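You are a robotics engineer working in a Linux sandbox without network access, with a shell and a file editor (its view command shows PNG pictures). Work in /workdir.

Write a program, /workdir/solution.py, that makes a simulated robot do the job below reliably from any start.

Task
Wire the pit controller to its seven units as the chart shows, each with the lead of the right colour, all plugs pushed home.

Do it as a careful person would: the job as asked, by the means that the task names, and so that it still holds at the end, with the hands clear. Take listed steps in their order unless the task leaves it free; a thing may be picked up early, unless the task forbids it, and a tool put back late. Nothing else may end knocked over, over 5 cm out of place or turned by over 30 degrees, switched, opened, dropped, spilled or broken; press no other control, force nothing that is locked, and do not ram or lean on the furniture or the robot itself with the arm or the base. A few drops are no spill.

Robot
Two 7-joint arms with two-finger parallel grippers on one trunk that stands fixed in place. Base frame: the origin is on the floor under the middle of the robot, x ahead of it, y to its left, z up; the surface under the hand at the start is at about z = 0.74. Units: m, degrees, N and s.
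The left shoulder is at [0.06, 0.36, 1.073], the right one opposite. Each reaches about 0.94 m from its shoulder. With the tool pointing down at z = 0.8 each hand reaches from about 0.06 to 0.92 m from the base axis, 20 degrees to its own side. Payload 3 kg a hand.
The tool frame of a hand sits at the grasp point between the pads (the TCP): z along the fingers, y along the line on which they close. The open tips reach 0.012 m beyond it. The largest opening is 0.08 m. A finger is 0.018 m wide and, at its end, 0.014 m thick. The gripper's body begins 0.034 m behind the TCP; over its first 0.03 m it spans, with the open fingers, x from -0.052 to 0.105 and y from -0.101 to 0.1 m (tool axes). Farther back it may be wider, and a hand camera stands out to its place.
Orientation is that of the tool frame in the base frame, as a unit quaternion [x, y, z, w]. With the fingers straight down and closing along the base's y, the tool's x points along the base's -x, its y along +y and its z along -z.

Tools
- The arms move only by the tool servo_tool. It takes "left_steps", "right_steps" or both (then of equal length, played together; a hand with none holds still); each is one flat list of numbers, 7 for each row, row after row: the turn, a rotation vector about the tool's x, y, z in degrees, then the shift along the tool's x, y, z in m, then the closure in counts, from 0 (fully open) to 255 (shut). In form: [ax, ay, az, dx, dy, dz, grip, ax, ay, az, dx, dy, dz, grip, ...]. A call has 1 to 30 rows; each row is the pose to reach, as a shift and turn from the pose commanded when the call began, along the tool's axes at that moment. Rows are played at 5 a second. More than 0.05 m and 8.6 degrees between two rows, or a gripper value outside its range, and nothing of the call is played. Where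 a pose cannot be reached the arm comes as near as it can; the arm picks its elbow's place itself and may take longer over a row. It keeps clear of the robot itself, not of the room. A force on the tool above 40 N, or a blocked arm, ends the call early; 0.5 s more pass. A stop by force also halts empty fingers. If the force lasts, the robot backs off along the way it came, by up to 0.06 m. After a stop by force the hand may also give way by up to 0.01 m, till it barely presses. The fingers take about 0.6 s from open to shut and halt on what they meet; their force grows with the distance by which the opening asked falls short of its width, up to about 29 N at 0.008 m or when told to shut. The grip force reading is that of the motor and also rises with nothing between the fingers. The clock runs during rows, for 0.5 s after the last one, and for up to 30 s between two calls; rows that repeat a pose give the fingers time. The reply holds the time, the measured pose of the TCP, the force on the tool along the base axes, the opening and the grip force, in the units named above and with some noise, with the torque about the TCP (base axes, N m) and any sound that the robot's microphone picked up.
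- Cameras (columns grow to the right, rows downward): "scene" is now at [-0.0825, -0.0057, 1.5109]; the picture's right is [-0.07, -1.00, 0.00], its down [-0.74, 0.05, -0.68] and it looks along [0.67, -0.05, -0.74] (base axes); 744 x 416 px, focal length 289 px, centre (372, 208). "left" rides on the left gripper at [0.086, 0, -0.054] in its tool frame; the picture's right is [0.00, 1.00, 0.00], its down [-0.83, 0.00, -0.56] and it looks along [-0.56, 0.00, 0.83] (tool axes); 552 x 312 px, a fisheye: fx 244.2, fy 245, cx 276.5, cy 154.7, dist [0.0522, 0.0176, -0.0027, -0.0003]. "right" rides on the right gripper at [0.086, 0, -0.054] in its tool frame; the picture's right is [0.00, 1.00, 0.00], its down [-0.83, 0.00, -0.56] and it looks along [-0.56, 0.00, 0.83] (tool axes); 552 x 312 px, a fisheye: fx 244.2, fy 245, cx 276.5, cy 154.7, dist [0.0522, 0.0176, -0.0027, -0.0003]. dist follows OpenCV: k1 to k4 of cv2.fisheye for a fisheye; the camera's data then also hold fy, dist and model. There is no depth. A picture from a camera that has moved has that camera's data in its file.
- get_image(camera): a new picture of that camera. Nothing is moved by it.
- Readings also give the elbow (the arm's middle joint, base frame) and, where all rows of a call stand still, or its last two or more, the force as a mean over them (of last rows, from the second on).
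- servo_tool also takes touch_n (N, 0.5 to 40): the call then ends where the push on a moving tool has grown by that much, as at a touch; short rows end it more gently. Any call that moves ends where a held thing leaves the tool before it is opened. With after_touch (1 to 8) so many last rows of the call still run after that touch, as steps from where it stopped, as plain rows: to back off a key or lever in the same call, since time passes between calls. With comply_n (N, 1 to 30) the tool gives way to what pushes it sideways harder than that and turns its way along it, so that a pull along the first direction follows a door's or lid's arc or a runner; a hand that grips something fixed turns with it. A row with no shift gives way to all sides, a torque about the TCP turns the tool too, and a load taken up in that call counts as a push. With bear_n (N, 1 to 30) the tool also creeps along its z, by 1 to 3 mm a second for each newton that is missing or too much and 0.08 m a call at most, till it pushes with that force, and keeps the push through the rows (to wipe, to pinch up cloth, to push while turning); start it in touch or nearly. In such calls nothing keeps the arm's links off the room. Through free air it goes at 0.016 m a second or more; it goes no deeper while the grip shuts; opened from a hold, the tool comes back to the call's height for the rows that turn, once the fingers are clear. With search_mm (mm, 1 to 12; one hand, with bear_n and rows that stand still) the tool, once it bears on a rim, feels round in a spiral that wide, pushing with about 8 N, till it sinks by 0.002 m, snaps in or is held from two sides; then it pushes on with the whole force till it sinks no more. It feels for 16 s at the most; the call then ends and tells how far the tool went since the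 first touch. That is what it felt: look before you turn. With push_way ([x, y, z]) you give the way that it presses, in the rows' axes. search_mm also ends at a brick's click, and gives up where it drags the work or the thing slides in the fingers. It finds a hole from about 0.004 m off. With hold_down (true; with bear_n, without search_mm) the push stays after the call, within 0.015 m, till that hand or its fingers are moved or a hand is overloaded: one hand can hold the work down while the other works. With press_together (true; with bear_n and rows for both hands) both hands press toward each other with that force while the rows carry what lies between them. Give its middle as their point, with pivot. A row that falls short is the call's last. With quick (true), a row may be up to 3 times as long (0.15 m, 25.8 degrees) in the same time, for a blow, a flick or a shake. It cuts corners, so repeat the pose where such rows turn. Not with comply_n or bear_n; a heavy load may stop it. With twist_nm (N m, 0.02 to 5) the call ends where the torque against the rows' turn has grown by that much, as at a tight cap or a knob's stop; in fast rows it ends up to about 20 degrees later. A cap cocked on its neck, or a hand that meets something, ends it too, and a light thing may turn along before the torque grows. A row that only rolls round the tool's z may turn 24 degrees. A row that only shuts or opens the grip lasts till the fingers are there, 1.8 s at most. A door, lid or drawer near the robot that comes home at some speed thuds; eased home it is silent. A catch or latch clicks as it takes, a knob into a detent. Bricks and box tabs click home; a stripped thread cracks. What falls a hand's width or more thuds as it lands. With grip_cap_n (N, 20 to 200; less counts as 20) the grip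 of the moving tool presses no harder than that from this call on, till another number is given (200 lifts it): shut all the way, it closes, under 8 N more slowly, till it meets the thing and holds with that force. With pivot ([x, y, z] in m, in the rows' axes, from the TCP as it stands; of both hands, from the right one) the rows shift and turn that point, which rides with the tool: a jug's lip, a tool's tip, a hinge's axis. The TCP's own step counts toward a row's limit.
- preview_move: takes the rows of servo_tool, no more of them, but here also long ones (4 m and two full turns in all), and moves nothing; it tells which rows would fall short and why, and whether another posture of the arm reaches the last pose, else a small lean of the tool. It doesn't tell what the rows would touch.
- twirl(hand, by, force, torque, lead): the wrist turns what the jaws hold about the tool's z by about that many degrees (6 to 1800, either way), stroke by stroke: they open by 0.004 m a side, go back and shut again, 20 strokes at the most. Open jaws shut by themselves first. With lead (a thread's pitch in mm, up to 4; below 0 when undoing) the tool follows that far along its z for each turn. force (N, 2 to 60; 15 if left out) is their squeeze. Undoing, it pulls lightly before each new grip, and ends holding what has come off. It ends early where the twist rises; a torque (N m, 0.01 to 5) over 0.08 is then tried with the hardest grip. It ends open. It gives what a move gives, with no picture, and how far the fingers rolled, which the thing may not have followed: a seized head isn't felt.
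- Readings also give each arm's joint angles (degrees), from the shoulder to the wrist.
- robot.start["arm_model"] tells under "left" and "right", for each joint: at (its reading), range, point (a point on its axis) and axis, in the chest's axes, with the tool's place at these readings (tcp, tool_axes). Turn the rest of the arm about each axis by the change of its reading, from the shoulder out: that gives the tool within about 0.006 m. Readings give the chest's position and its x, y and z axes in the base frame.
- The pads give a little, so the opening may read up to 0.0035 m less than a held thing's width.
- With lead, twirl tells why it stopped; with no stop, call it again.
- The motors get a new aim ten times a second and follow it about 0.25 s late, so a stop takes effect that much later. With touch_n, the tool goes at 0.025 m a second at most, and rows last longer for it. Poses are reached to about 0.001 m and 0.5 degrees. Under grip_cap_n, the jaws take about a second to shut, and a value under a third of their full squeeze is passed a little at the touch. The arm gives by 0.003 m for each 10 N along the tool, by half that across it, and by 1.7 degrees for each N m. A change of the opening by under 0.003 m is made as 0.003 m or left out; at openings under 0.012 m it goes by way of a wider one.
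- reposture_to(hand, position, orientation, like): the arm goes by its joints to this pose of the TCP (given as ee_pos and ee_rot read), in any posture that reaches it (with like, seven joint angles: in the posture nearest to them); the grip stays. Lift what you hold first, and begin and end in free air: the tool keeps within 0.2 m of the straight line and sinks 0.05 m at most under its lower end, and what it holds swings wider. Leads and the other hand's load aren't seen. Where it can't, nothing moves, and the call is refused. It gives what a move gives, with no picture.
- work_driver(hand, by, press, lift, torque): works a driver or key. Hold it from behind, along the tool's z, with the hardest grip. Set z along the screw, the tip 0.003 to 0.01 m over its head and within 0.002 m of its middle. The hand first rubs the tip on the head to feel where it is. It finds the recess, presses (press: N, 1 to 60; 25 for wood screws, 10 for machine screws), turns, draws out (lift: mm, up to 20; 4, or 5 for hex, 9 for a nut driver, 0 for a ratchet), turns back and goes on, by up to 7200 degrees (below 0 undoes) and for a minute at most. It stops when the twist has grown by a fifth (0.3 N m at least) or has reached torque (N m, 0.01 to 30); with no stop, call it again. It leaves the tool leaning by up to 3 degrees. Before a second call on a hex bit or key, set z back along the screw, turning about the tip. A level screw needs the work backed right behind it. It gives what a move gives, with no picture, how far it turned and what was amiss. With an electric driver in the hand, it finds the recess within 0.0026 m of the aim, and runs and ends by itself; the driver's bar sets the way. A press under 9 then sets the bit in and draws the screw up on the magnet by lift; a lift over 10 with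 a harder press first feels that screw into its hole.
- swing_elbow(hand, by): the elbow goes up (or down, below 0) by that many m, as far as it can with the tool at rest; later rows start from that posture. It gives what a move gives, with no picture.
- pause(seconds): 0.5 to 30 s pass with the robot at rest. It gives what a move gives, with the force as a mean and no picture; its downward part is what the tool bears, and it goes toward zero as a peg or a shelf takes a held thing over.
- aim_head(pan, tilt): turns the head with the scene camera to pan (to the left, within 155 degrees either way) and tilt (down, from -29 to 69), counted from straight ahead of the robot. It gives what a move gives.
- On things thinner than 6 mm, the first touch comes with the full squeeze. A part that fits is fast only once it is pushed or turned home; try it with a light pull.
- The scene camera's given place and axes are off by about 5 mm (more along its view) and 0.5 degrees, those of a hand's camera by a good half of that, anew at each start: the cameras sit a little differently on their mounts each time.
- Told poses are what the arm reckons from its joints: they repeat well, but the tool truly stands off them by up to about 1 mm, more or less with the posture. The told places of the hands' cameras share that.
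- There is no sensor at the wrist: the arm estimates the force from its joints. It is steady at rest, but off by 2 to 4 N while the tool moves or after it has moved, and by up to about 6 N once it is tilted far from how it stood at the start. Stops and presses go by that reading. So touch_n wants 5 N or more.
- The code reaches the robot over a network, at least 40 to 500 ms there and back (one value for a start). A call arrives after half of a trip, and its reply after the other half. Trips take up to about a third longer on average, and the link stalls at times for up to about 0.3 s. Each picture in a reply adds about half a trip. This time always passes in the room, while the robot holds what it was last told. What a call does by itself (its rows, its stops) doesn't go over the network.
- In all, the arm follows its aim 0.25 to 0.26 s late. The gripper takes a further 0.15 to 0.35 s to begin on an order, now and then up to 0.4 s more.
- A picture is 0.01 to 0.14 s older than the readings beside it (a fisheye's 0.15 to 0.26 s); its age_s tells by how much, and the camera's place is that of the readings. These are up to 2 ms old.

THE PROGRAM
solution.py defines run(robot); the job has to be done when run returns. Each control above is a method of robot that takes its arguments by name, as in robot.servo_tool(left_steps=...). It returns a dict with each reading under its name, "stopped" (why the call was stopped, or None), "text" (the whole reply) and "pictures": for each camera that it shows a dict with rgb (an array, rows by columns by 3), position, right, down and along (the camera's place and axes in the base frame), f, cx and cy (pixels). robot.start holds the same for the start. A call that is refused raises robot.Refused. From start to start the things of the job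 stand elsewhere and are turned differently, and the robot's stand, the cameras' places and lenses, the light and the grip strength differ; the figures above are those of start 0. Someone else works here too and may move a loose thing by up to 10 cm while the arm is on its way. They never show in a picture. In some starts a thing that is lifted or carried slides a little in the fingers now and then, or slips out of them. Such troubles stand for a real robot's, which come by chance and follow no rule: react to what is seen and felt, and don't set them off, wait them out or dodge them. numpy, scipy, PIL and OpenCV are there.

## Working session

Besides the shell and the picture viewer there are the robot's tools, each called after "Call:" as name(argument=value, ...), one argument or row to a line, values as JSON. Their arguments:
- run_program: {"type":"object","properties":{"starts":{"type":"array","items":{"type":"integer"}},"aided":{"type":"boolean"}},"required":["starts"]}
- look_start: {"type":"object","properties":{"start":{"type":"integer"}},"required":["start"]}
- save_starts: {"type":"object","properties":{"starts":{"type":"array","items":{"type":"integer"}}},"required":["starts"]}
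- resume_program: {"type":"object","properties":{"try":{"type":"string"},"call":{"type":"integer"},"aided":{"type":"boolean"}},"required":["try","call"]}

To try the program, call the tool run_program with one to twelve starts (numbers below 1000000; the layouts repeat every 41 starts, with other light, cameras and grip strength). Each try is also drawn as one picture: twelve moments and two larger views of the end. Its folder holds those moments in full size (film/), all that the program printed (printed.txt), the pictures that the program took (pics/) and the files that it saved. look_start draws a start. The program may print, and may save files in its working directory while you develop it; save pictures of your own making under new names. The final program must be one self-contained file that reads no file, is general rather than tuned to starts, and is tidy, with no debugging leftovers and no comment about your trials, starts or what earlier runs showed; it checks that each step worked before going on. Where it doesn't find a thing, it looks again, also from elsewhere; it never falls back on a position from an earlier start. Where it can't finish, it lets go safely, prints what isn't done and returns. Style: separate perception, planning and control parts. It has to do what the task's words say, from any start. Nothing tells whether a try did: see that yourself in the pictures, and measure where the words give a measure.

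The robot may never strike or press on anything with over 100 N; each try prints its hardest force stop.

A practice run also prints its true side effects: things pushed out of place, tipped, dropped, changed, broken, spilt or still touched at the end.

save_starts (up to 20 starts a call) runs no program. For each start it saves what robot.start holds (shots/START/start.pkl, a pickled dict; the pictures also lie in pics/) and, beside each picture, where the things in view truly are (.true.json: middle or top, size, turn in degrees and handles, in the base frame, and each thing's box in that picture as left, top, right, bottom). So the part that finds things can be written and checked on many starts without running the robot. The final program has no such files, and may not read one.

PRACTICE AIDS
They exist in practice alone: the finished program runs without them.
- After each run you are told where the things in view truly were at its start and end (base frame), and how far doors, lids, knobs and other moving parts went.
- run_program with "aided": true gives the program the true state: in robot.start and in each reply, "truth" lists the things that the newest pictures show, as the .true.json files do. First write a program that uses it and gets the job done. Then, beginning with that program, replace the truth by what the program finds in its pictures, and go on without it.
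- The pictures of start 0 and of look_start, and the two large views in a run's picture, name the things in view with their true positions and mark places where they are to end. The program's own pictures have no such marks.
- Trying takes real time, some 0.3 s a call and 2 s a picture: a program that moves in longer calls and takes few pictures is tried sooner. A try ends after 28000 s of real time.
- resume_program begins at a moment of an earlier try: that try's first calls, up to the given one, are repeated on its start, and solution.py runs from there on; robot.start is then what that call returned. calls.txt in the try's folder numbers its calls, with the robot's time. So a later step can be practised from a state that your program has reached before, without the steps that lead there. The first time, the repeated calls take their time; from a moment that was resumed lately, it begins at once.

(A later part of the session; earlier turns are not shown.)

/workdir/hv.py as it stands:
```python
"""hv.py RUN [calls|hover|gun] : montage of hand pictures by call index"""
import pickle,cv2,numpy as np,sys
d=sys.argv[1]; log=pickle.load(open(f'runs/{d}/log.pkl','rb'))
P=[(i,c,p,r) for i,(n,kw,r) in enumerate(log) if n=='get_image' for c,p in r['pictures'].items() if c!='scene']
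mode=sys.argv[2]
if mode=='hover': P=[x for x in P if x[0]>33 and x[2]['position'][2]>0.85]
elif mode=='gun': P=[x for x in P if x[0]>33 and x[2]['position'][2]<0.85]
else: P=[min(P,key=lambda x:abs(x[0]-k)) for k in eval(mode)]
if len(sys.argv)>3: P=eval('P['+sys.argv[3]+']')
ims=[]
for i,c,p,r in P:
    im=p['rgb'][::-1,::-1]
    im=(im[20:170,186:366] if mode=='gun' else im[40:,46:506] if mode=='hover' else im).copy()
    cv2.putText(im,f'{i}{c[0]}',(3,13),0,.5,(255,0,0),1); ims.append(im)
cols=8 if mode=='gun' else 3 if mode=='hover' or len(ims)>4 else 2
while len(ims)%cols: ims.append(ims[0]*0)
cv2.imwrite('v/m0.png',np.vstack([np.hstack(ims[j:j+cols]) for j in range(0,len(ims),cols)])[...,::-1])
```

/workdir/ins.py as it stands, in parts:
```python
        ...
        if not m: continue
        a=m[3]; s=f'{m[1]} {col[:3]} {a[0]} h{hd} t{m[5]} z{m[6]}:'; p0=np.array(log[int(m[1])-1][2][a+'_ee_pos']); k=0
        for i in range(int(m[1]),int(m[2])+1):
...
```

```bash
cd /workdir && sed -i 's/log\[int(m\[1\])-1\]\[2\]\[a+/log[int(m[1])-2][2][a+/; s/r\[.time_s.\]-log\[i-1\]\[2\]\[.time_s.\]/r["time_s"]-log[i-1][2]["time_s"]/' ins.py; python3 ins.py all 011_start26 011_start14 011_start5 011_start9
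```

```text
011_start26 23
  101 bla l h-9 t0 z2: T31.1 S13.6(4s -2.0,0.4) P2.3*                | 115 bla l h-59 t20 z2: T34.6 S16.9(4s -0.5,0.1) P6.2*             
  194 red l h1 t0 z4: T31.0 S13.1(4s -0.5,0.8) P2.3*                 | 211 red r h-77 t0 z4: T18.5 S14.2(6s 0.6,0.2) P1.6*               
  255 gre r h26 t10 z2: T17.4 S9.0(3s 1.3,-0.2) P4.3*                | 302 gre r h41 t0 z2: T11.9 S6.2(3s -1.2,-0.1) P1.5*               
  351 pur r h19 t0 z2: T28.9 S18.4(4s -0.5,-2.1) P15.7 P15.0         | 369 pur r h20 t10 z2: T26.2 S13.5(4s -1.5,0.1) P2.8*              
  383 pur r h-62 t0 z2: T13.8 S12.3(8s 0.3,1.0) P1.5*                | 399 whi r hite(s-0.054 t0 z2: T14.5 S6.4(4s 1.6,1.1) P1.3*        
  427 whi r hite(s-0.102 t0 z2: T12.0 S7.8(17s 0.4,2.4) P7.6 P7.4    | 445 whi r hite(s-0.104 t10 z2: T14.8 S11.4(17s 1.2,3.5) P11.1 P10.9
  463 whi r hite(s-0.103 t-10 z2: T11.9 S8.2(10s 0.3,4.6) P7.7 P7.5  | 495 whi r hite(s-0.102 t0 z2: T12.9 S9.2(8s -0.4,2.9) P8.7 P8.5   
  513 whi r hite(s-0.103 t10 z2: T15.0 S11.0(17s 0.0,6.8) P10.1 P9.9 | 531 whi r hite(s-0.103 t-10 z2: T11.4 S8.6(11s -0.8,3.7) P7.8 P7.6
  549 whi r hite(s-0.105 t0 z2: T13.0 S8.6(13s 0.2,9.0) P8.2 P7.7    | 567 whi r hite(s-0.106 t0 z2: T12.1 S8.5(12s 0.1,8.6) P8.0 P7.5   
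  646 blu r h-32 t0 z2: T12.8 S7.3(7s 0.4,0.5) P2.0*                 | 660 blu r h70 t0 z2: T13.6 S4.7(4s -1.8,1.5) P-0.3*               
  766 yel l h-5 t0 z2: T31.1 S21.5(3s 0.5,1.5) P20.5 P1.2*           | 781 yel l h62 t0 z2: T30.5 S14.4(4s -1.1,-0.7) P2.8*              
  797 whi r hite(s-0.201 t0 z4: T14.7 S5.9(3s -2.1,0.6) P1.4*       
011_start14 16
  87 bla l h20 t0 z2: T29.3 S11.1(5s -1.2,1.2) P0.5*                 | 101 bla l h6 t0 z2: T19.7 S12.6(18s -1.6,1.4) P12.3 P1.8*         
  118 red l h28 t0 z2: T20.3 S11.3(4s -0.9,1.0) P0.6*                | 148 red r h-21 t0 z2: T29.5 S9.6(17s -2.7,-7.7) P-5.4 P-7.9       
  203 red r h17 t0 z4: T31.1 S30.2(17s -1.1,6.1) P28.9 P26.3         | 221 red r h17 t-10 z4: T26.2 S13.7(4s 0.0,0.7) P1.9*              
  417 gre r h-59 t0 z4: T17.6 S11.9(3s 0.5,0.9) P6.8*                | 431 gre r h-75 t0 z2: T16.7 S9.3(3s -0.4,-1.9) P8.9 P8.6          
  449 gre r h-64 t10 z2: T14.2 S7.2(10s -0.1,1.4) P7.1 P5.8          | 481 gre r h-25 t0 z2: T14.0 S7.6(4s -0.8,2.0) P7.3 P5.3           
  519 pur r h-21 t0 z2: T21.6 S11.7(4s -0.8,0.9) P0.6*               | 533 pur r h-64 t0 z2: T27.6 S13.6(4s 0.4,0.3) P2.5*               
  600 blu r h-26 t0 z2: T10.4 S3.9(10s -1.5,0.0) P-0.4*              | 614 blu r h75 t0 z2: T15.2 S5.7(6s 0.1,-1.7) P0.9*                
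  636 yel l h-37 t0 z2: T26.0 S12.3(4s -0.6,0.7) P1.4*               | 655 gre r h-62 t0 z4: T14.5 S6.3(7s 2.7,-1.5) P5.3 P0.5*          
011_start5 13
  101 bla r h-32 t0 z2: T18.0 S10.7(9s -0.6,1.1) P-0.3*              | 117 bla l h-9 t0 z2: T25.0 S11.4(4s -1.2,1.0) P0.5*               
  149 red r h-21 t0 z2: T30.8 S13.5(4s -0.2,-0.1) P11.6 P0.7*        | 168 red l h-71 t0 z2: T30.8 S23.1(4s -0.1,1.6) P22.7 P0.7*        
  208 gre r h10 t10 z2: T14.6 S7.5(3s -1.1,0.2) P2.7*                | 222 gre r h-19 t10 z2: T12.4 S4.3(4s -0.9,-0.7) P-0.3*            
  268 whi l hite(s0.011 t0 z2: T13.2 S5.0(9s -1.0,0.1) P0.8*         | 284 whi r hite(s-0.259 t0 z2: T15.4 S8.2(3s -0.8,-0.3) P3.2*      
  344 blu r h69 t0 z2: T10.1 S5.0(8s -0.7,2.1) P0.5*                 | 441 yel r h-20 t0 z2: T31.1 S11.8(4s 0.0,0.1) P1.4*               
  455 yel r h70 t0 z2: T29.2 S11.9(4s 0.6,0.4) P1.1*                 | 749 blu r h-37 t0 z2: T13.3 S6.6(10s -1.9,1.5) P6.3 P0.9*         
  764 pur r h-54 t0 z4: T28.8 S11.3(4s -0.3,0.2) P0.6*              
011_start9 6
  101 bla l h8 t0 z2: T19.7 S11.7(3s -0.9,0.6) P0.8*                 | 115 bla l h23 t0 z2: T29.4 S11.9(4s 0.7,0.4) P0.8*                
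  146 red r h-32 t0 z4: T20.7 S13.5(3s -0.1,-0.3) P1.9*              | 161 red l h79 t0 z2: T19.3 S13.0(3s 0.1,-0.3) P1.1*               
  253 gre r h-137 t20 z2: T16.0 S9.8(3s -0.6,0.2) P5.1*              | 293 gre r h-66 t0 z6: T21.8 S16.0(17s -0.2,4.9) P2.8 P-12.3       
```

```bash
cd /workdir && python3 hv.py 011_start14 "[35,92,124,140,226,257,395,491,541]"
```

```text
(no output)
```

View /workdir/v/m0.png

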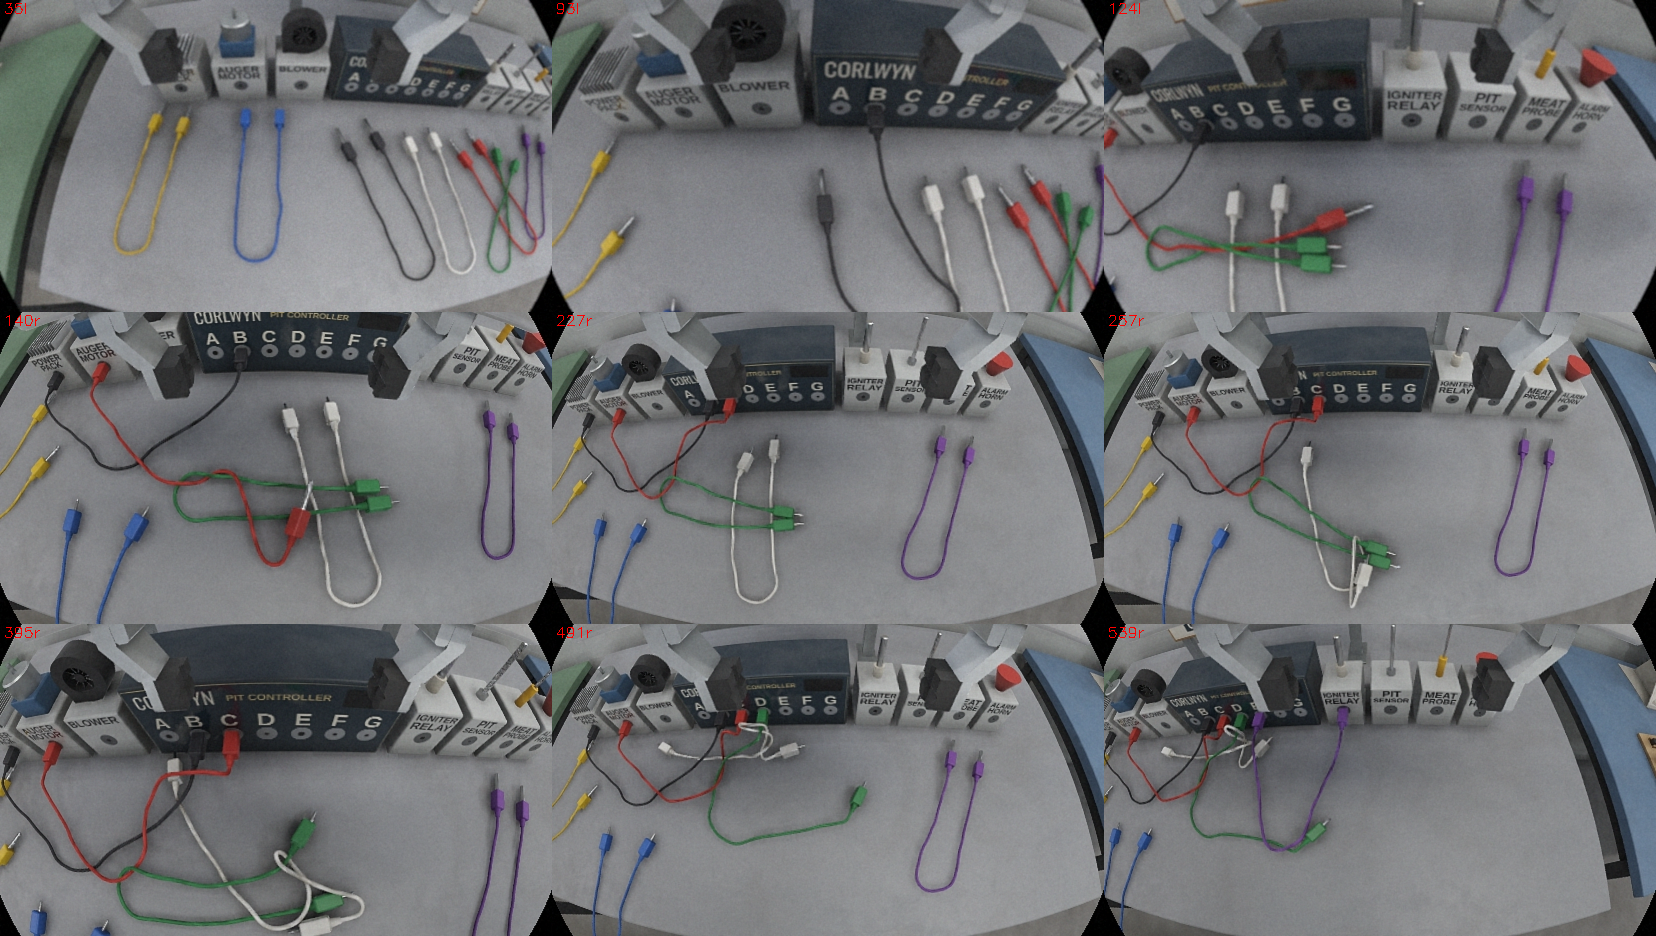

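```bash
cd /workdir && python3 hv.py 011_start9 "[121,137,152,169,185,199,259,285,312]"; cat > ov.py <<'E'
import json,glob,numpy as np,pickle
import collections
J=json.load(open(glob.glob('shots/0/pics/*scene*.true.json')[0])); 
T=J if isinstance(J,list) else J.get('things',J)
print([t for t in T if 'lead' in t['name']][0])
E
python3 ov.py
```

```text
{'name': 'black lead', 'centre': [0.461, 0.049, 0.743], 'corners': [[0.564, 0.024, 0.747], [0.563, 0.079, 0.747], [0.381, 0.072, 0.742], [0.379, 0.027, 0.742]], 'top_z': 0.748, 'box': [337, 220, 357, 271]}
```

View /workdir/v/m0.png

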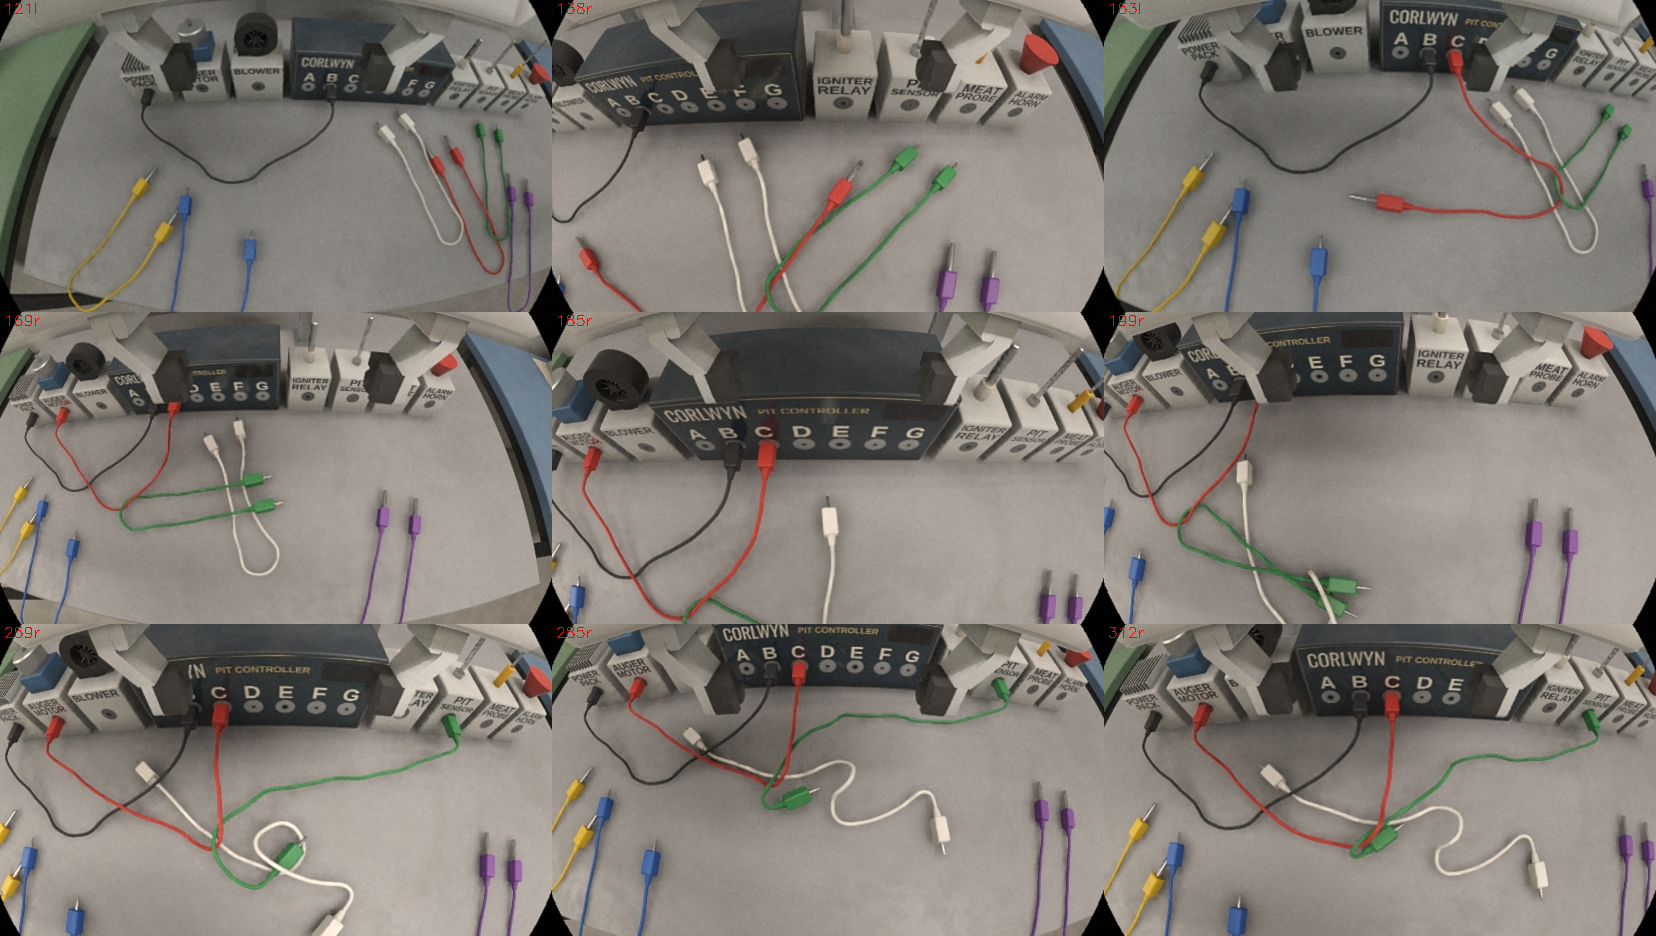

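```bash
cd /workdir && ls && wc -l src/*.py && cat src/a_common.py src/d_plugs.py
```

```text
__pycache__
base.py
build.sh
cal.pkl
calls.py
cam.py
ex1.py
ex2.py
ex3.py
ex4.py
ex5.py
hv.py
ins.py
kin.py
mont.py
ov.py
pics
pv.py
runs
shots
show.py
solution.py
src
src_v1
start0
t1.py
t2.py
t3.py
t4.py
t5.py
t6.py
t7.py
tr.sh
v
  141 src/a_common.py
  140 src/b_row.py
  116 src/c_chart.py
  183 src/d_plugs.py
   55 src/dbg.py
  297 src/e_plan.py
  147 src/f_arm.py
  418 src/g_job.py
 1497 total
"""Wire the pit controller to its seven units as the chart shows.

Parts: dimensions and geometry, perception, planning, control, and the job.
Lengths are in metres, angles in degrees, positions in the base frame.
"""
import itertools
from dataclasses import dataclass, field, replace

import cv2
import numpy as np
from scipy.ndimage import map_coordinates
from scipy.optimize import least_squares, linear_sum_assignment
from scipy.spatial.transform import Rotation

# =============================================================================
# Dimensions and geometry
# =============================================================================

TABLE_Z = 0.74
TABLE_DEPTH = 0.35          # from the socket faces to the table's near edge
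SOCKET_Z = TABLE_Z + 0.04
SOCKET_PITCH = 0.036
DISC_RADIUS = 0.011         # the grey disc round each socket
CONTROLLER_WIDTH = 0.27
CONTROLLER_TOP = TABLE_Z + 0.11
UNIT_TOP = TABLE_Z + 0.083
ROW_HALF_LENGTH = 0.47
PORTS = "ABCDEFG"

BODY_LENGTH = 0.026
BODY_WIDTH = 0.015
BOOT_LENGTH = 0.012
LONG_PIN, SHORT_PIN = 0.030, 0.014
CORD_RADIUS = 0.002
AXIS_Z = TABLE_Z + BODY_WIDTH / 2   # axis of a plug that lies on the table

FINGER_FREE_SLOPE = 0.24    # a hand camera shows its fingers below this slope of the rays

UP = np.array([0.0, 0.0, 1.0])


def direction(heading):
    """Level unit vector at this heading."""
    return np.array([np.cos(np.radians(heading)), np.sin(np.radians(heading)), 0.0])


def wrap(angle):
    return (angle + 180.0) % 360.0 - 180.0


def tool_rotation(heading=0.0, tilt=0.0):
    """Fingers down, swung by `tilt` toward `heading`; the camera trails behind them."""
    return Rotation.from_euler("ZY", [heading, 180.0 - tilt], degrees=True)


class View:
    """A picture with its camera model; `mount` corrects the told pose of the camera."""

    def __init__(self, picture, mount=None):
        self.picture = picture
        self.rgb = np.ascontiguousarray(picture["rgb"], dtype=np.float32)
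        told = Rotation.from_matrix([picture["right"], picture["down"], picture["along"]])
        self.told_axes = told.as_matrix()
        self.focal = np.array([picture["f"], picture.get("fy", picture["f"])])
        self.centre = np.array([picture["cx"], picture["cy"]])
        self.dist = picture.get("dist")
        self.set_mount(np.zeros(6) if mount is None else mount)

    def set_mount(self, mount):
        self.axes = Rotation.from_rotvec(mount[:3]).as_matrix() @ self.told_axes
        self.origin = np.asarray(self.picture["position"], float) + mount[3:] @ self.told_axes

    def _stretch(self, angle):
        k, a2 = self.dist, angle * angle
        return 1 + a2 * (k[0] + a2 * (k[1] + a2 * (k[2] + a2 * k[3])))

    def project(self, points):
        """Pixels of points; what lies behind the camera goes far out of the picture."""
        q = (np.asarray(points, float) - self.origin) @ self.axes.T
        if self.dist is None:
            scale = 1 / np.maximum(q[..., 2], 1e-4)
        else:
            radius = np.hypot(q[..., 0], q[..., 1]) + 1e-12
            angle = np.minimum(np.arctan2(radius, q[..., 2]), 1.5)
            scale = angle * self._stretch(angle) / radius
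        return self.centre + self.focal * q[..., :2] * scale[..., None]

    def ray(self, pixels):
        flat = (np.asarray(pixels, float) - self.centre) / self.focal
        depth = np.ones(flat.shape[:-1])
        if self.dist is not None:
            angle = radius = np.linalg.norm(flat, axis=-1) + 1e-12
            for _ in range(10):
                angle = radius / self._stretch(angle)
            depth = radius / np.tan(angle)
        return np.concatenate([flat, depth[..., None]], axis=-1) @ self.axes

    def sees(self, points, border=3):
        """Whether points fall inside the picture and inside the lens's image circle."""
        pixels = self.project(points)
        size = np.array(self.rgb.shape[1::-1])
        inside = np.all((pixels >= border) & (pixels < size - 1 - border), axis=-1)
        if self.dist is not None:
            inside &= np.linalg.norm(pixels - self.centre, axis=-1) < 0.47 * size[0]
        return inside

    def sample(self, points, image=None):
        """The picture (or an image in its pixels) resampled on a grid of points."""
        pixels = self.project(points).astype(np.float32)
        source = self.rgb if image is None else image
        return cv2.remap(source, pixels[..., 0], pixels[..., 1], cv2.INTER_LINEAR)


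@dataclass
class Row:
    """The upright plane of the socket faces, through the foot of the controller's middle."""

    x: float
    y: float
    heading: float = 0.0

    @property
    def inward(self):
        return direction(self.heading)

    @property
    def leftward(self):
        return direction(self.heading + 90)

    def point(self, side, out=0.0, z=SOCKET_Z):
        """Points `side` to the left of the middle and `out` in front of the faces."""
        side, out, z = (np.asarray(v, float)[..., None] for v in (side, out, z))
        return np.array([self.x, self.y, 0]) + side * self.leftward - out * self.inward + z * UP

    def side(self, points):
        return (np.asarray(points)[..., :2] - (self.x, self.y)) @ self.leftward[:2]

    def out(self, points):
        return ((self.x, self.y) - np.asarray(points)[..., :2]) @ self.inward[:2]


# =============================================================================
# Perception: leads on the table
# =============================================================================

@dataclass(eq=False)
class Plug:
    """A loose plug: the middle of its body and the heading of its pin."""

    colour: str
    centre: np.ndarray
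    heading: float
    score: float = 1.0

    def point(self, ahead=0.0, left=0.0):
        ahead, left = (np.asarray(v, float)[..., None] for v in (ahead, left))
        return self.centre + ahead * direction(self.heading) + left * direction(self.heading + 90)


def box_corners(half_length, half_width):
    return np.array(list(itertools.product((-half_length, half_length), *[(-half_width, half_width)] * 2)))


def relative_to_ground(rgb, valid):
    """A picture of the table divided by the colour and the local brightness of its bare top."""
    cast = np.median(rgb[::4, ::4][valid[::4, ::4]], axis=0) if valid[::4, ::4].any() else np.ones(3)
    balanced = cv2.GaussianBlur(rgb, (0, 0), 0.6) / np.maximum(cast, 1.0).astype(np.float32)
    small = balanced[::3, ::3]
    plain = valid[::3, ::3] & (np.ptp(small, axis=-1) < 0.2 * grey(small))
    no_vote = 255 * (np.indices(plain.shape).sum(axis=0) % 2)
    level = cv2.medianBlur(np.where(plain, np.clip(128 * grey(small), 0, 255), no_vote).astype(np.uint8), 27)
    level = cv2.resize(cv2.blur(level.astype(np.float32), (5, 5)), valid.shape[::-1]) / 128
    return balanced / np.maximum(level, 0.1)[..., None]


class TableMap:
    """A hand camera's picture redrawn from straight above, split into the leads' colours."""

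    STEP = 0.001
    HALF_WIDTH = 0.58

    def __init__(self, view, row, seated_sides=()):
        self.view, self.row = view, row
        side, out = np.meshgrid(np.arange(self.HALF_WIDTH, -self.HALF_WIDTH, -self.STEP),
                                np.arange(0.0, TABLE_DEPTH, self.STEP))
        points = row.point(side, out, AXIS_Z)
        rays = points - view.origin
        self.range = np.linalg.norm(rays, axis=-1)
        ground_out = row.out(view.origin + rays * (view.origin[2] - TABLE_Z) / (view.origin[2] - AXIS_Z))
        self.valid = (view.sees(points) & (ground_out > 0.003) & (ground_out < TABLE_DEPTH - 0.006)
                      & (rays @ view.axes[1] < FINGER_FREE_SLOPE * (rays @ view.axes[2]))
                      & (-rays[..., 2] > 0.5 * self.range))
        for seated in seated_sides:
            corners = box_corners(0.021, 0.011)
            self.valid &= self._outline(row.point(seated + corners[:, 1], 0.02 + corners[:, 0],
                                                  SOCKET_Z + corners[:, 2]), self.valid.shape) == 0
        self.rgb = view.sample(points)
        self.relative = relative_to_ground(self.rgb, self.valid)
        self.shares = {colour: (share * self.valid).astype(np.float32)
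                       for colour, share in colour_shares(self.relative).items()}
        self.bare = (self.valid * np.clip(1 - sum(self.shares.values()), 0, 1)).astype(np.float32)
        disc = cv2.getStructuringElement(cv2.MORPH_ELLIPSE, (13, 13))
        self.bodies = {colour: cv2.morphologyEx(share, cv2.MORPH_OPEN, disc)
                       for colour, share in self.shares.items()}

    def pixels(self, points):
        """Column and row in the map at which the camera shows these points."""
        rays = np.asarray(points) - self.view.origin
        flat = self.view.origin + rays * (AXIS_Z - self.view.origin[2]) / rays[..., 2:]
        return np.stack([self.HALF_WIDTH - self.row.side(flat), self.row.out(flat)], axis=-1) / self.STEP

    def place(self, column, line):
        return self.row.point(self.HALF_WIDTH - column * self.STEP, line * self.STEP, AXIS_Z)

    def read(self, image, points):
        """Values of a map image at points; nothing outside the map."""
        return map_coordinates(image, np.moveaxis(self.pixels(points)[..., ::-1], -1, 0), order=1)

    def shows(self, spot):
        """Whether a plug at this spot would be wholly in the map."""
        around = Plug("", spot, self.row.heading).point(*np.meshgrid((-0.025, 0.012), (-0.02, 0.02)))
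        return self.read(self.valid.astype(np.float32), around).min() > 0.5

    def _outline(self, points, shape, corner=(0, 0)):
        hull = cv2.convexHull(np.round((self.pixels(points) - corner) * 16).astype(np.int32))
        return cv2.fillConvexPoly(np.zeros(shape, np.uint8), hull, 255, cv2.LINE_AA, shift=4)

    def _box(self, plug, front, back, half_width, shape, corner=(0, 0), top_only=False):
        """Mask of a square bar along the plug's axis as the camera would show it."""
        bar = box_corners((front - back) / 2, half_width) + ((front + back) / 2, 0, 0)
        heights = abs(bar[:, 2:]) if top_only else bar[:, 2:]
        return self._outline(plug.point(bar[:, 0], bar[:, 1]) + heights * UP, shape, corner) / np.float32(255)

    def _template(self, plug, radius):
        """Weights that are high on a plug's body and boot; a white one stands out only on top."""
        window = dict(shape=(2 * radius + 1,) * 2, corner=np.round(self.pixels(plug.centre)) - radius,
                      top_only=plug.colour == "white")
        half = BODY_LENGTH / 2 - 0.0005
        mask = np.maximum(self._box(plug, half, -half, BODY_WIDTH / 2 - 0.0005, **window),
                          self._box(plug, -half, -half - BOOT_LENGTH - 0.002, 0.003, **window))
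        return cv2.GaussianBlur(mask, (0, 0), 1.3) / mask.sum()

    def _cord_trail(self, plug):
        """How well a cord of the plug's colour leads away behind it (0 to 1)."""
        length = np.arange(0.02, 0.06, 0.002)
        slope, bend = np.meshgrid(np.linspace(-0.5, 0.5, 17), np.linspace(-20, 20, 13))
        angle = slope[..., None] + bend[..., None] * np.arange(0.0, 0.06, 0.002)
        back, left = (0.002 * np.cumsum(f(angle), axis=-1)[..., -len(length):] for f in (np.cos, np.sin))
        trail = plug.point(-BODY_LENGTH / 2 - BOOT_LENGTH - back, left) - 0.004 * UP
        return np.minimum(1.5 * self.read(self.shares[plug.colour], trail), 1).mean(axis=-1).max()

    def _fit(self, colour, evidence, column, line, radius=44, play=7):
        """The plug that best covers the patch of its colour at this pixel."""
        window = cv2.getRectSubPix(evidence, (2 * (radius + play) + 1,) * 2, (float(column), float(line)))

        def attempt(heading):
            template = self._template(Plug(colour, self.place(column, line), heading), radius)
            match = cv2.matchTemplate(window, template, cv2.TM_CCORR)
            near_best = np.maximum(match - (match.max() - 0.02), 0)
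            down, right = (np.indices(match.shape) * near_best).sum(axis=(1, 2)) / near_best.sum() - play
            return Plug(colour, self.place(column + right, line + down), heading, match.max())

        def refine(heading):
            fits = [attempt(heading + turn) for turn in range(-18, 19, 3)]
            scores = np.array([fit.score for fit in fits])
            weights = np.maximum(scores - (scores.max() - 0.015), 0)
            return attempt(wrap(np.average([fit.heading for fit in fits], weights=weights)))

        rough = max((attempt(heading) for heading in range(-180, 180, 15)), key=lambda fit: fit.score)
        return max((refine(rough.heading + turn) for turn in (0, 180)),
                   key=lambda fit: fit.score + 0.5 * self._cord_trail(fit))

    def plugs(self, colour):
        """The loose plugs of a colour that the picture shows, the clearest first."""
        hidden = self.valid - self.bare - self.shares[colour]
        other_bodies = sum(self.bodies[other] for other in COLOURS if other != colour)
        evidence = (self.shares[colour] - self.bare + 0.3 * hidden - 1.3 * other_bodies).astype(np.float32)
        blobs = cv2.GaussianBlur(self.shares[colour], (0, 0), 5.0)
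        blobs[cv2.blur(self.shares[colour], (51, 51)) > 0.55] = 0
        found = []
        for _ in range(5):
            _, strength, _, (column, line) = cv2.minMaxLoc(blobs)
            if strength < 0.4:
                break
            plug = self._fit(colour, evidence, column, line)
            cv2.circle(blobs, (column, line), 14, 0, -1)
            if plug.score > 0.35:
                found.append(plug)
                body = self._box(plug, 0.017, -0.022, 0.008, blobs.shape) > 0
                blobs[body], evidence[body] = 0, -1
        return sorted(found, key=lambda plug: -plug.score)

    def surroundings(self, plug):
        """What else lies on the table round a plug: (any thing, other plugs, cords across it)."""
        shape, half = self.valid.shape, BODY_LENGTH / 2
        body = self._box(plug, half + 0.003, -half - 0.003, BODY_WIDTH / 2 + 0.003, shape) > 0
        pin = self._box(plug, half + LONG_PIN + 0.003, half, 0.007, shape) > 0
        tail = self._box(plug, -half, -half - 0.05, 0.007, shape) > 0
        things = np.zeros(shape, np.float32)
        for colour, share in self.shares.items():
            if colour == plug.colour:
                share = share * ~(body | tail)
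            if colour in ("black", "white"):
                share = cv2.morphologyEx(share * ~pin, cv2.MORPH_OPEN, np.ones((3, 3)))
            things += share
        things = (things > 0.5).astype(np.uint8)
        bodies = cv2.dilate((sum(self.bodies.values()) > 0.5) * things, np.ones((5, 5)))
        axis = self._box(plug, half + LONG_PIN, -half - 0.05, 0.003, shape) > 0
        near_crossing = cv2.distanceTransform(1 - things * axis, cv2.DIST_L2, 3) < 22
        return [layer.astype(np.float32) for layer in (things, bodies, things * near_crossing)]


def held_colour(view, points, table):
    """Colour of the plug at these points, judged against the bare table at the points `table`."""
    ground = np.median(view.sample(table).reshape(-1, 3), axis=0)
    relative = np.median(view.sample(points), axis=(0, 1), keepdims=True) / np.maximum(ground, 1.0)
    level = grey(relative).item()
    shares = colour_shares(relative / max(level, 0.05))
    tint = max(TINTS, key=lambda colour: shares[colour].item())
    if shares[tint].item() > 0.5:
        return tint
    return "black" if level < 0.4 else "white"
```

```bash
cd /workdir && cat src/e_plan.py
```

```text
# =============================================================================
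# Planning: reach and room for the hand
# =============================================================================

SHOULDER = np.array([0.06, 0.36, 1.073])
CAMERA_IN_TOOL = np.array([0.086, 0.0, -0.054])
STRETCH_RANGE = (0.24, 0.69)        # shoulder to wrist
INSERT_TILT = 30.0                  # keeps the hand off the faces and its camera off the table
CARRY_Z = TABLE_Z + 0.085
TRAVEL_Z = TABLE_Z + 0.15
LANE_OUT = 0.12                     # carried plugs travel this far in front of the faces
PLUG_OUT = BODY_LENGTH + BOOT_LENGTH    # where the cord leaves a seated plug


def stretch(sign, position, rotation):
    """Distance from the shoulder to the wrist that a pose asks of the arm on that side."""
    axis = rotation.apply(UP)
    flange = position - 0.207 * axis - SHOULDER * (1, sign, 1)
    along = flange @ axis
    return np.hypot(along, np.linalg.norm(flange - along * axis) - 0.088)


def strain(sign, *poses):
    """0 for poses in the middle of an arm's reach, over 1 if one of them is out of it."""
    low, high = STRETCH_RANGE
    return max(abs(2 * (stretch(sign, *pose) - low) / (high - low) - 1) for pose in poses)


def lookout_pose(sign, row, spot, distance):
    """A pose within reach from which the hand camera looks down on a spot most steeply."""
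    side, out = row.side(spot), np.clip(row.out(spot), 0.07, 0.27)
    toward_shoulder = np.sign(row.side(SHOULDER * (1, sign, 1)) - side)
    poses = []
    for shift, tilt in ((0, -10), (0, 0), (0.05, 0), (0.05, 10), (0.1, 10), (0.15, 10), (0.25, 10), (0, -20)):
        rotation = tool_rotation(row.heading, tilt)
        sight = tool_rotation(row.heading, tilt + 22).apply(UP)
        camera = row.point(side + toward_shoulder * shift, out, AXIS_Z) - distance * sight
        poses.append((camera - rotation.apply(CAMERA_IN_TOOL), rotation))
    return min(poses, key=lambda pose: max(strain(sign, pose), 0.9))


def hand_points(opening):
    """Points on the outside of the fingers, the hand and its camera, in the tool frame."""
    def grid(xs, ys, zs):
        return np.array(list(itertools.product(xs, ys, zs)))

    fingers = np.outer((-1, 1), opening / 2 + np.array([0.0, 0.007, 0.014])).ravel()
    return np.vstack([grid((-0.009, 0.009), fingers, (0.0125, 0.0, -0.015)),
                      grid((-0.012, 0.012), (-opening / 2 - 0.026, opening / 2 + 0.026), (-0.02,)),
                      grid((-0.028, 0.0, 0.028), np.linspace(-0.101, 0.101, 15), (-0.034,)),
                      grid((-0.032, 0.032), (-0.101, 0.101), (-0.06, -0.1)),
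                      grid((-0.052,), (-0.02, 0.02), (-0.0445, -0.08)),
                      grid((0.075, 0.092, 0.105), (-0.013, 0.013), (-0.05,))])


def hand_is_free(row, seated_sides, position, rotation, opening):
    """Whether the hand can come down to a pose past the faces, the seated plugs and their stiff cord ends."""
    points = position + rotation.apply(hand_points(opening))
    out = row.out(points)
    top = np.interp(out, (PLUG_OUT, PLUG_OUT + 0.003, PLUG_OUT + 0.04, PLUG_OUT + 0.041),
                    (SOCKET_Z + 0.012, SOCKET_Z + 0.003, SOCKET_Z - 0.008, TABLE_Z))
    low = row.side(points[points[:, 2] < top])
    return out.min() > 0.004 and not any((abs(low - side) < 0.011).any() for side in seated_sides)


# =============================================================================
# Planning: grasps
# =============================================================================

def at_socket(row, colour, side, gap):
    """A plug that points at a socket, with its body `gap` in front of the face."""
    return Plug(colour, row.point(side, gap + BODY_LENGTH / 2), row.heading)


@dataclass
class Grasp:
    """A way to take a plug: `depth` behind its body's front, the tool turned by `turn` against it."""

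    plug: Plug
    depth: float
    turn: float
    tilt: float
    opening: float
    clearance: float        # of the fingertips over the table
    cost: float = 0.0

    @property
    def rise(self):
        """Height of the TCP over the plug's axis."""
        tilt = np.radians(self.tilt)
        return TABLE_Z + self.clearance + 0.0125 * np.cos(tilt) + 0.009 * np.sin(tilt) - AXIS_Z

    @property
    def reversed(self):
        return abs(self.turn) > 90

    @property
    def pose(self):
        return self.carrying(self.plug)[0], tool_rotation(self.plug.heading + self.turn, self.tilt)

    def carrying(self, place):
        """The pose that brings the held plug, squared up by the fingers, to a place."""
        return (place.point(BODY_LENGTH / 2 - self.depth) + self.rise * UP,
                tool_rotation(place.heading + 180 * self.reversed, self.tilt))

    def route(self, row, place, other_end):
        """Poses that draw the plug back and take it over the other leads till it is before or above a place.

        The way is as high as its length makes worthwhile and the cord to `other_end` allows.
        """
        (start, rotation), (end, end_rotation) = self.pose, self.carrying(place)
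        pointing_in = abs(wrap(self.plug.heading - row.heading)) < 70
        drawn = start - 0.02 * pointing_in * direction(self.plug.heading) + 0.012 * UP
        first, last = (row.point(row.side(point), max(row.out(point), LANE_OUT), CARRY_Z) for point in (drawn, end))
        turn = (end_rotation * rotation.inv()).as_rotvec()
        poses = [(drawn, rotation), (first, rotation)]
        for part in (0.2, 0.5, 0.8):
            point = first + part * (last - first)
            slack = np.sqrt(max(0.32 ** 2 - np.sum((point - other_end)[:2] ** 2), 0.0)) - (CARRY_Z - TABLE_Z)
            lift = np.clip(min(slack, np.linalg.norm(last - first) - 0.08), 0.0, 0.12)
            upright = Rotation.from_euler("Y", self.tilt * lift / 0.16, degrees=True)
            poses.append((point + lift * UP, Rotation.from_rotvec(turn * min(2 * part, 1)) * rotation * upright))
        return poses + [(last, end_rotation)]


def crowding(table, layers, grasp):
    """How much the fingers and the camera of a grasp would come down on other things."""
    position, _ = grasp.pose
    frame = Plug("", np.r_[position[:2], AXIS_Z], grasp.plug.heading + grasp.turn)
    reach = grasp.opening / 2 + 0.015
    fingers = frame.point(*np.meshgrid(np.arange(-0.010, 0.0101 + grasp.tilt / 6000, 0.002),
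                                       np.arange(-reach, reach, 0.002)))
    things, bodies, across = (4 * table.read(layer, fingers).sum() for layer in layers)
    cost = things / (400 if grasp.clearance > 2 * CORD_RADIUS else 60) + bodies / 20 + across / 50
    if grasp.tilt > 25:
        camera = frame.point(*np.meshgrid(np.arange(-0.116, -0.096, 0.002), np.arange(-0.014, 0.0141, 0.002)))
        cost += 4 * table.read(layers[1], camera).sum() / 150
    return cost


def rank_grasps(table, seated_sides, grasps, failed):
    """The grasps that have room, the cheapest first; those like a `failed` one come late."""
    layers = table.surroundings(grasps[0].plug)
    grasps = [grasp for grasp in grasps if hand_is_free(table.row, seated_sides, *grasp.pose, grasp.opening)]
    for grasp in grasps:
        grasp.cost += crowding(table, layers, grasp)
        grasp.cost += sum(0.7 + 0.5 * (abs(grasp.turn - other.turn) < 5) for other in failed
                          if grasp.tilt == other.tilt and np.linalg.norm(grasp.pose[0] - other.pose[0]) < 0.009)
    return sorted(grasps, key=lambda grasp: grasp.cost)


def inserting_grasps(plug, side):
    """Grasps by the rear of the body, which leave room to push the plug home at this socket."""
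    depths = (0.026, 0.028) if abs(side) < CONTROLLER_WIDTH / 2 else (0.026, 0.028, 0.023, 0.020)
    jaws = [(0, 0.030, 0.0), (0, 0.023, 0.25)]
    jaws += [(way * turn, 0.030 + turn / 2500, turn / 30) for turn in (10, 20) for way in (-1, 1)]
    return [Grasp(plug, depth, turn, INSERT_TILT, opening, clearance, cost + extra + 50 * abs(depth - 0.026))
            for depth in depths for turn, opening, cost in jaws for clearance, extra in ((0.002, 0.0), (0.0045, 0.2))]


def shifting_grasps(plug):
    """Grasps anywhere from the body to the cord that are good enough to move the plug."""
    grasps = []
    for depth, turn, (tilt, flip) in itertools.product(
            (0.006, 0.013, 0.020, 0.026, 0.034, 0.046, 0.058, 0.070), (0, -15, 15, -30, 30),
            ((INSERT_TILT, 0), (0, 0), (0, 180))):
        on_cord = depth > PLUG_OUT
        heading = wrap(plug.heading + turn + flip)
        if abs(heading) > (45 if tilt else 110) or (on_cord and tilt):
            continue
        cost = (0.5 * (depth > BODY_LENGTH) + 0.7 * on_cord + 10 * abs(depth - 0.015) + abs(turn) / 40
                + abs(heading) / 200 + 0.3 * (flip > 0) + 0.2 * (tilt > 0))
        opening = (0.020 if on_cord else 0.028) + abs(turn) / 2500
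        grasps.append(Grasp(plug, depth, turn + flip, tilt, opening, 0.001 if on_cord else 0.0045, cost))
    return grasps


# =============================================================================
# Planning: which plug goes where, and when
# =============================================================================

CORD_LENGTH = 0.42
IN_THE_WAY = 0.025          # a plug this near to where a wired cord will lie is set aside,
WELL_CLEAR = 0.05           # to a place this far from it


@dataclass
class Bench:
    """What is known of the work: the row, each lead's two sockets, and where its plugs are."""

    row: Row
    sockets: dict = field(default_factory=dict)     # colour -> sides of its two sockets
    names: dict = field(default_factory=dict)       # side -> what to call that socket
    loose: dict = field(default_factory=dict)       # colour -> loose plugs as last seen
    seated: dict = field(default_factory=dict)      # side -> width of the plug that is home there

    def open_sockets(self, colour):
        return [side for side in self.sockets[colour] if side not in self.seated]

    def note(self, table, colour):
        """Take over what a map shows of a lead; plugs outside the map are remembered."""
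        seen = table.plugs(colour)
        unseen = [plug for plug in self.loose.get(colour, ()) if not table.shows(plug.centre)
                  and all(np.linalg.norm(plug.centre - other.centre) > 0.03 for other in seen)]
        ranked = sorted(seen + unseen, key=lambda plug: -plug.score + 0.15 * (plug in unseen))
        self.loose[colour] = ranked[:len(self.open_sockets(colour))]

    def forget(self, plug):
        self.loose[plug.colour] = [other for other in self.loose[plug.colour] if other is not plug]

    def other_end(self, plug):
        """Where the other plug of the same lead is; the plug's own place if that isn't known."""
        ends = [self.row.point(side, BODY_LENGTH / 2) for side in self.sockets[plug.colour] if side in self.seated]
        ends += [other.centre for other in self.loose[plug.colour] if other is not plug]
        return ends[0] if ends else plug.centre

    def clearance(self, colour, point):
        """Distance of a point from the area that a lead will take once it is wired; negative inside."""
        low, high = sorted(self.sockets[colour])
        depth = PLUG_OUT + 0.45 * np.sqrt(max(CORD_LENGTH ** 2 - (high - low) ** 2, 0.0))
        shoulder = min(0.3 * (high - low), 0.5 * (high - low) - 0.03)
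        area = np.float32([(low, -1), (low, 0.09), (low + shoulder, depth),
                           (high - shoulder, depth), (high, 0.09), (high, -1)])
        return -cv2.pointPolygonTest(area, (float(self.row.side(point)), float(self.row.out(point))), True)


def wiring_order(bench, colours):
    """The order of the leads in which the fewest plugs have to be set aside or passed over."""
    covered, passed = {}, {}
    for wired, waiting in itertools.permutations(colours, 2):
        way = [*bench.sockets[wired], *(bench.row.side(plug.centre) for plug in bench.loose[wired])]
        plugs = bench.loose[waiting]
        covered[wired, waiting] = {plug for plug in plugs if bench.clearance(wired, plug.centre) < IN_THE_WAY}
        passed[wired, waiting] = sum(min(way) < bench.row.side(plug.centre) < max(way) for plug in plugs)

    def effort(order):
        pairs = list(itertools.combinations(order, 2))
        return len(set().union(*(covered[pair] for pair in pairs))) + 0.3 * sum(passed[pair] for pair in pairs)

    return list(min(itertools.permutations(colours), key=effort))


@dataclass
class Step:
    """A plug to move: into `socket` if there is one, else (or if that can't be) toward `goal`."""

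    plug: Plug
    goal: np.ndarray
    socket: float = None
    keep_clear_of: tuple = ()       # leads that will be wired before this one


def next_step(bench, colour):
    """The next move of a lead. Its ends never pass each other, as that would curl the cord."""
    row, sockets = bench.row, sorted(bench.open_sockets(colour))
    plugs = sorted(bench.loose[colour], key=lambda plug: row.side(plug.centre))

    def plug_in(plug, socket):
        return Step(plug, row.point(np.mean([socket, row.side(plug.centre)]), 0.14, AXIS_Z), socket)

    if len(plugs) == 1:
        return plug_in(plugs[0], min(sockets, key=lambda side: abs(side - row.side(plugs[0].centre))))
    options = [(np.linalg.norm(other.centre - row.point(socket, BODY_LENGTH / 2)), way, plug, other, socket)
               for way, plug, other, socket in zip((-1, 1), plugs, plugs[::-1], sockets)
               if way * (socket - row.side(other.centre)) > 0]
    span, way, plug, other, socket = min(options, key=lambda option: abs(option[0] - 0.2))
    if span < CORD_LENGTH + 0.03:
        return plug_in(plug, socket)
    if np.linalg.norm(plug.centre - other.centre) > 0.18:
        return Step(other, row.point(row.side(plug.centre) - way * 0.06, 0.2, AXIS_Z))
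    return Step(plug, row.point(row.side(other.centre) + way * 0.3, 0.2, AXIS_Z))


def free_places(bench, table, step):
    """Places on bare table, with their costs, where the plug of a step may be laid; the best first."""
    row, plug = bench.row, step.plug
    other_end = bench.other_end(plug)
    own_side = row.side(plug.centre) if step.socket is None else step.socket
    way = np.sign(own_side - row.side(other_end))
    reach = max(0.33, np.linalg.norm(plug.centre - other_end))
    own = np.linalg.norm(np.indices(table.bare.shape).T - table.pixels(plug.centre)[::-1], axis=-1).T < 45
    taken = 1 - table.bare - np.where(own, table.shares[plug.colour],
                                      0.9 * (table.shares[plug.colour] - table.bodies[plug.colour]))
    footprint = np.meshgrid(np.arange(-0.034, 0.038, 0.004), np.arange(-0.032, 0.0321, 0.002))
    places = []
    for side, out in itertools.product(np.arange(-0.55, 0.551, 0.0125), np.arange(0.09, 0.28, 0.015)):
        place = Plug(plug.colour, row.point(side, out, AXIS_Z), row.heading, plug.score)
        detour = np.hypot(2 * (side - row.side(step.goal)), out - row.out(step.goal))
        if (detour > 0.6 or np.linalg.norm(place.centre - other_end) > reach
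                or (way and way * (side - row.side(other_end)) < 0.04)
                or any(bench.clearance(colour, place.centre) < WELL_CLEAR for colour in step.keep_clear_of)):
            continue
        cover = 1 - table.read(1 - taken, place.point(*footprint)).mean()
        places.append((15 * max(cover - 0.01, 0) + 5 * detour, place))
    return sorted(places, key=lambda pair: pair[0])
```

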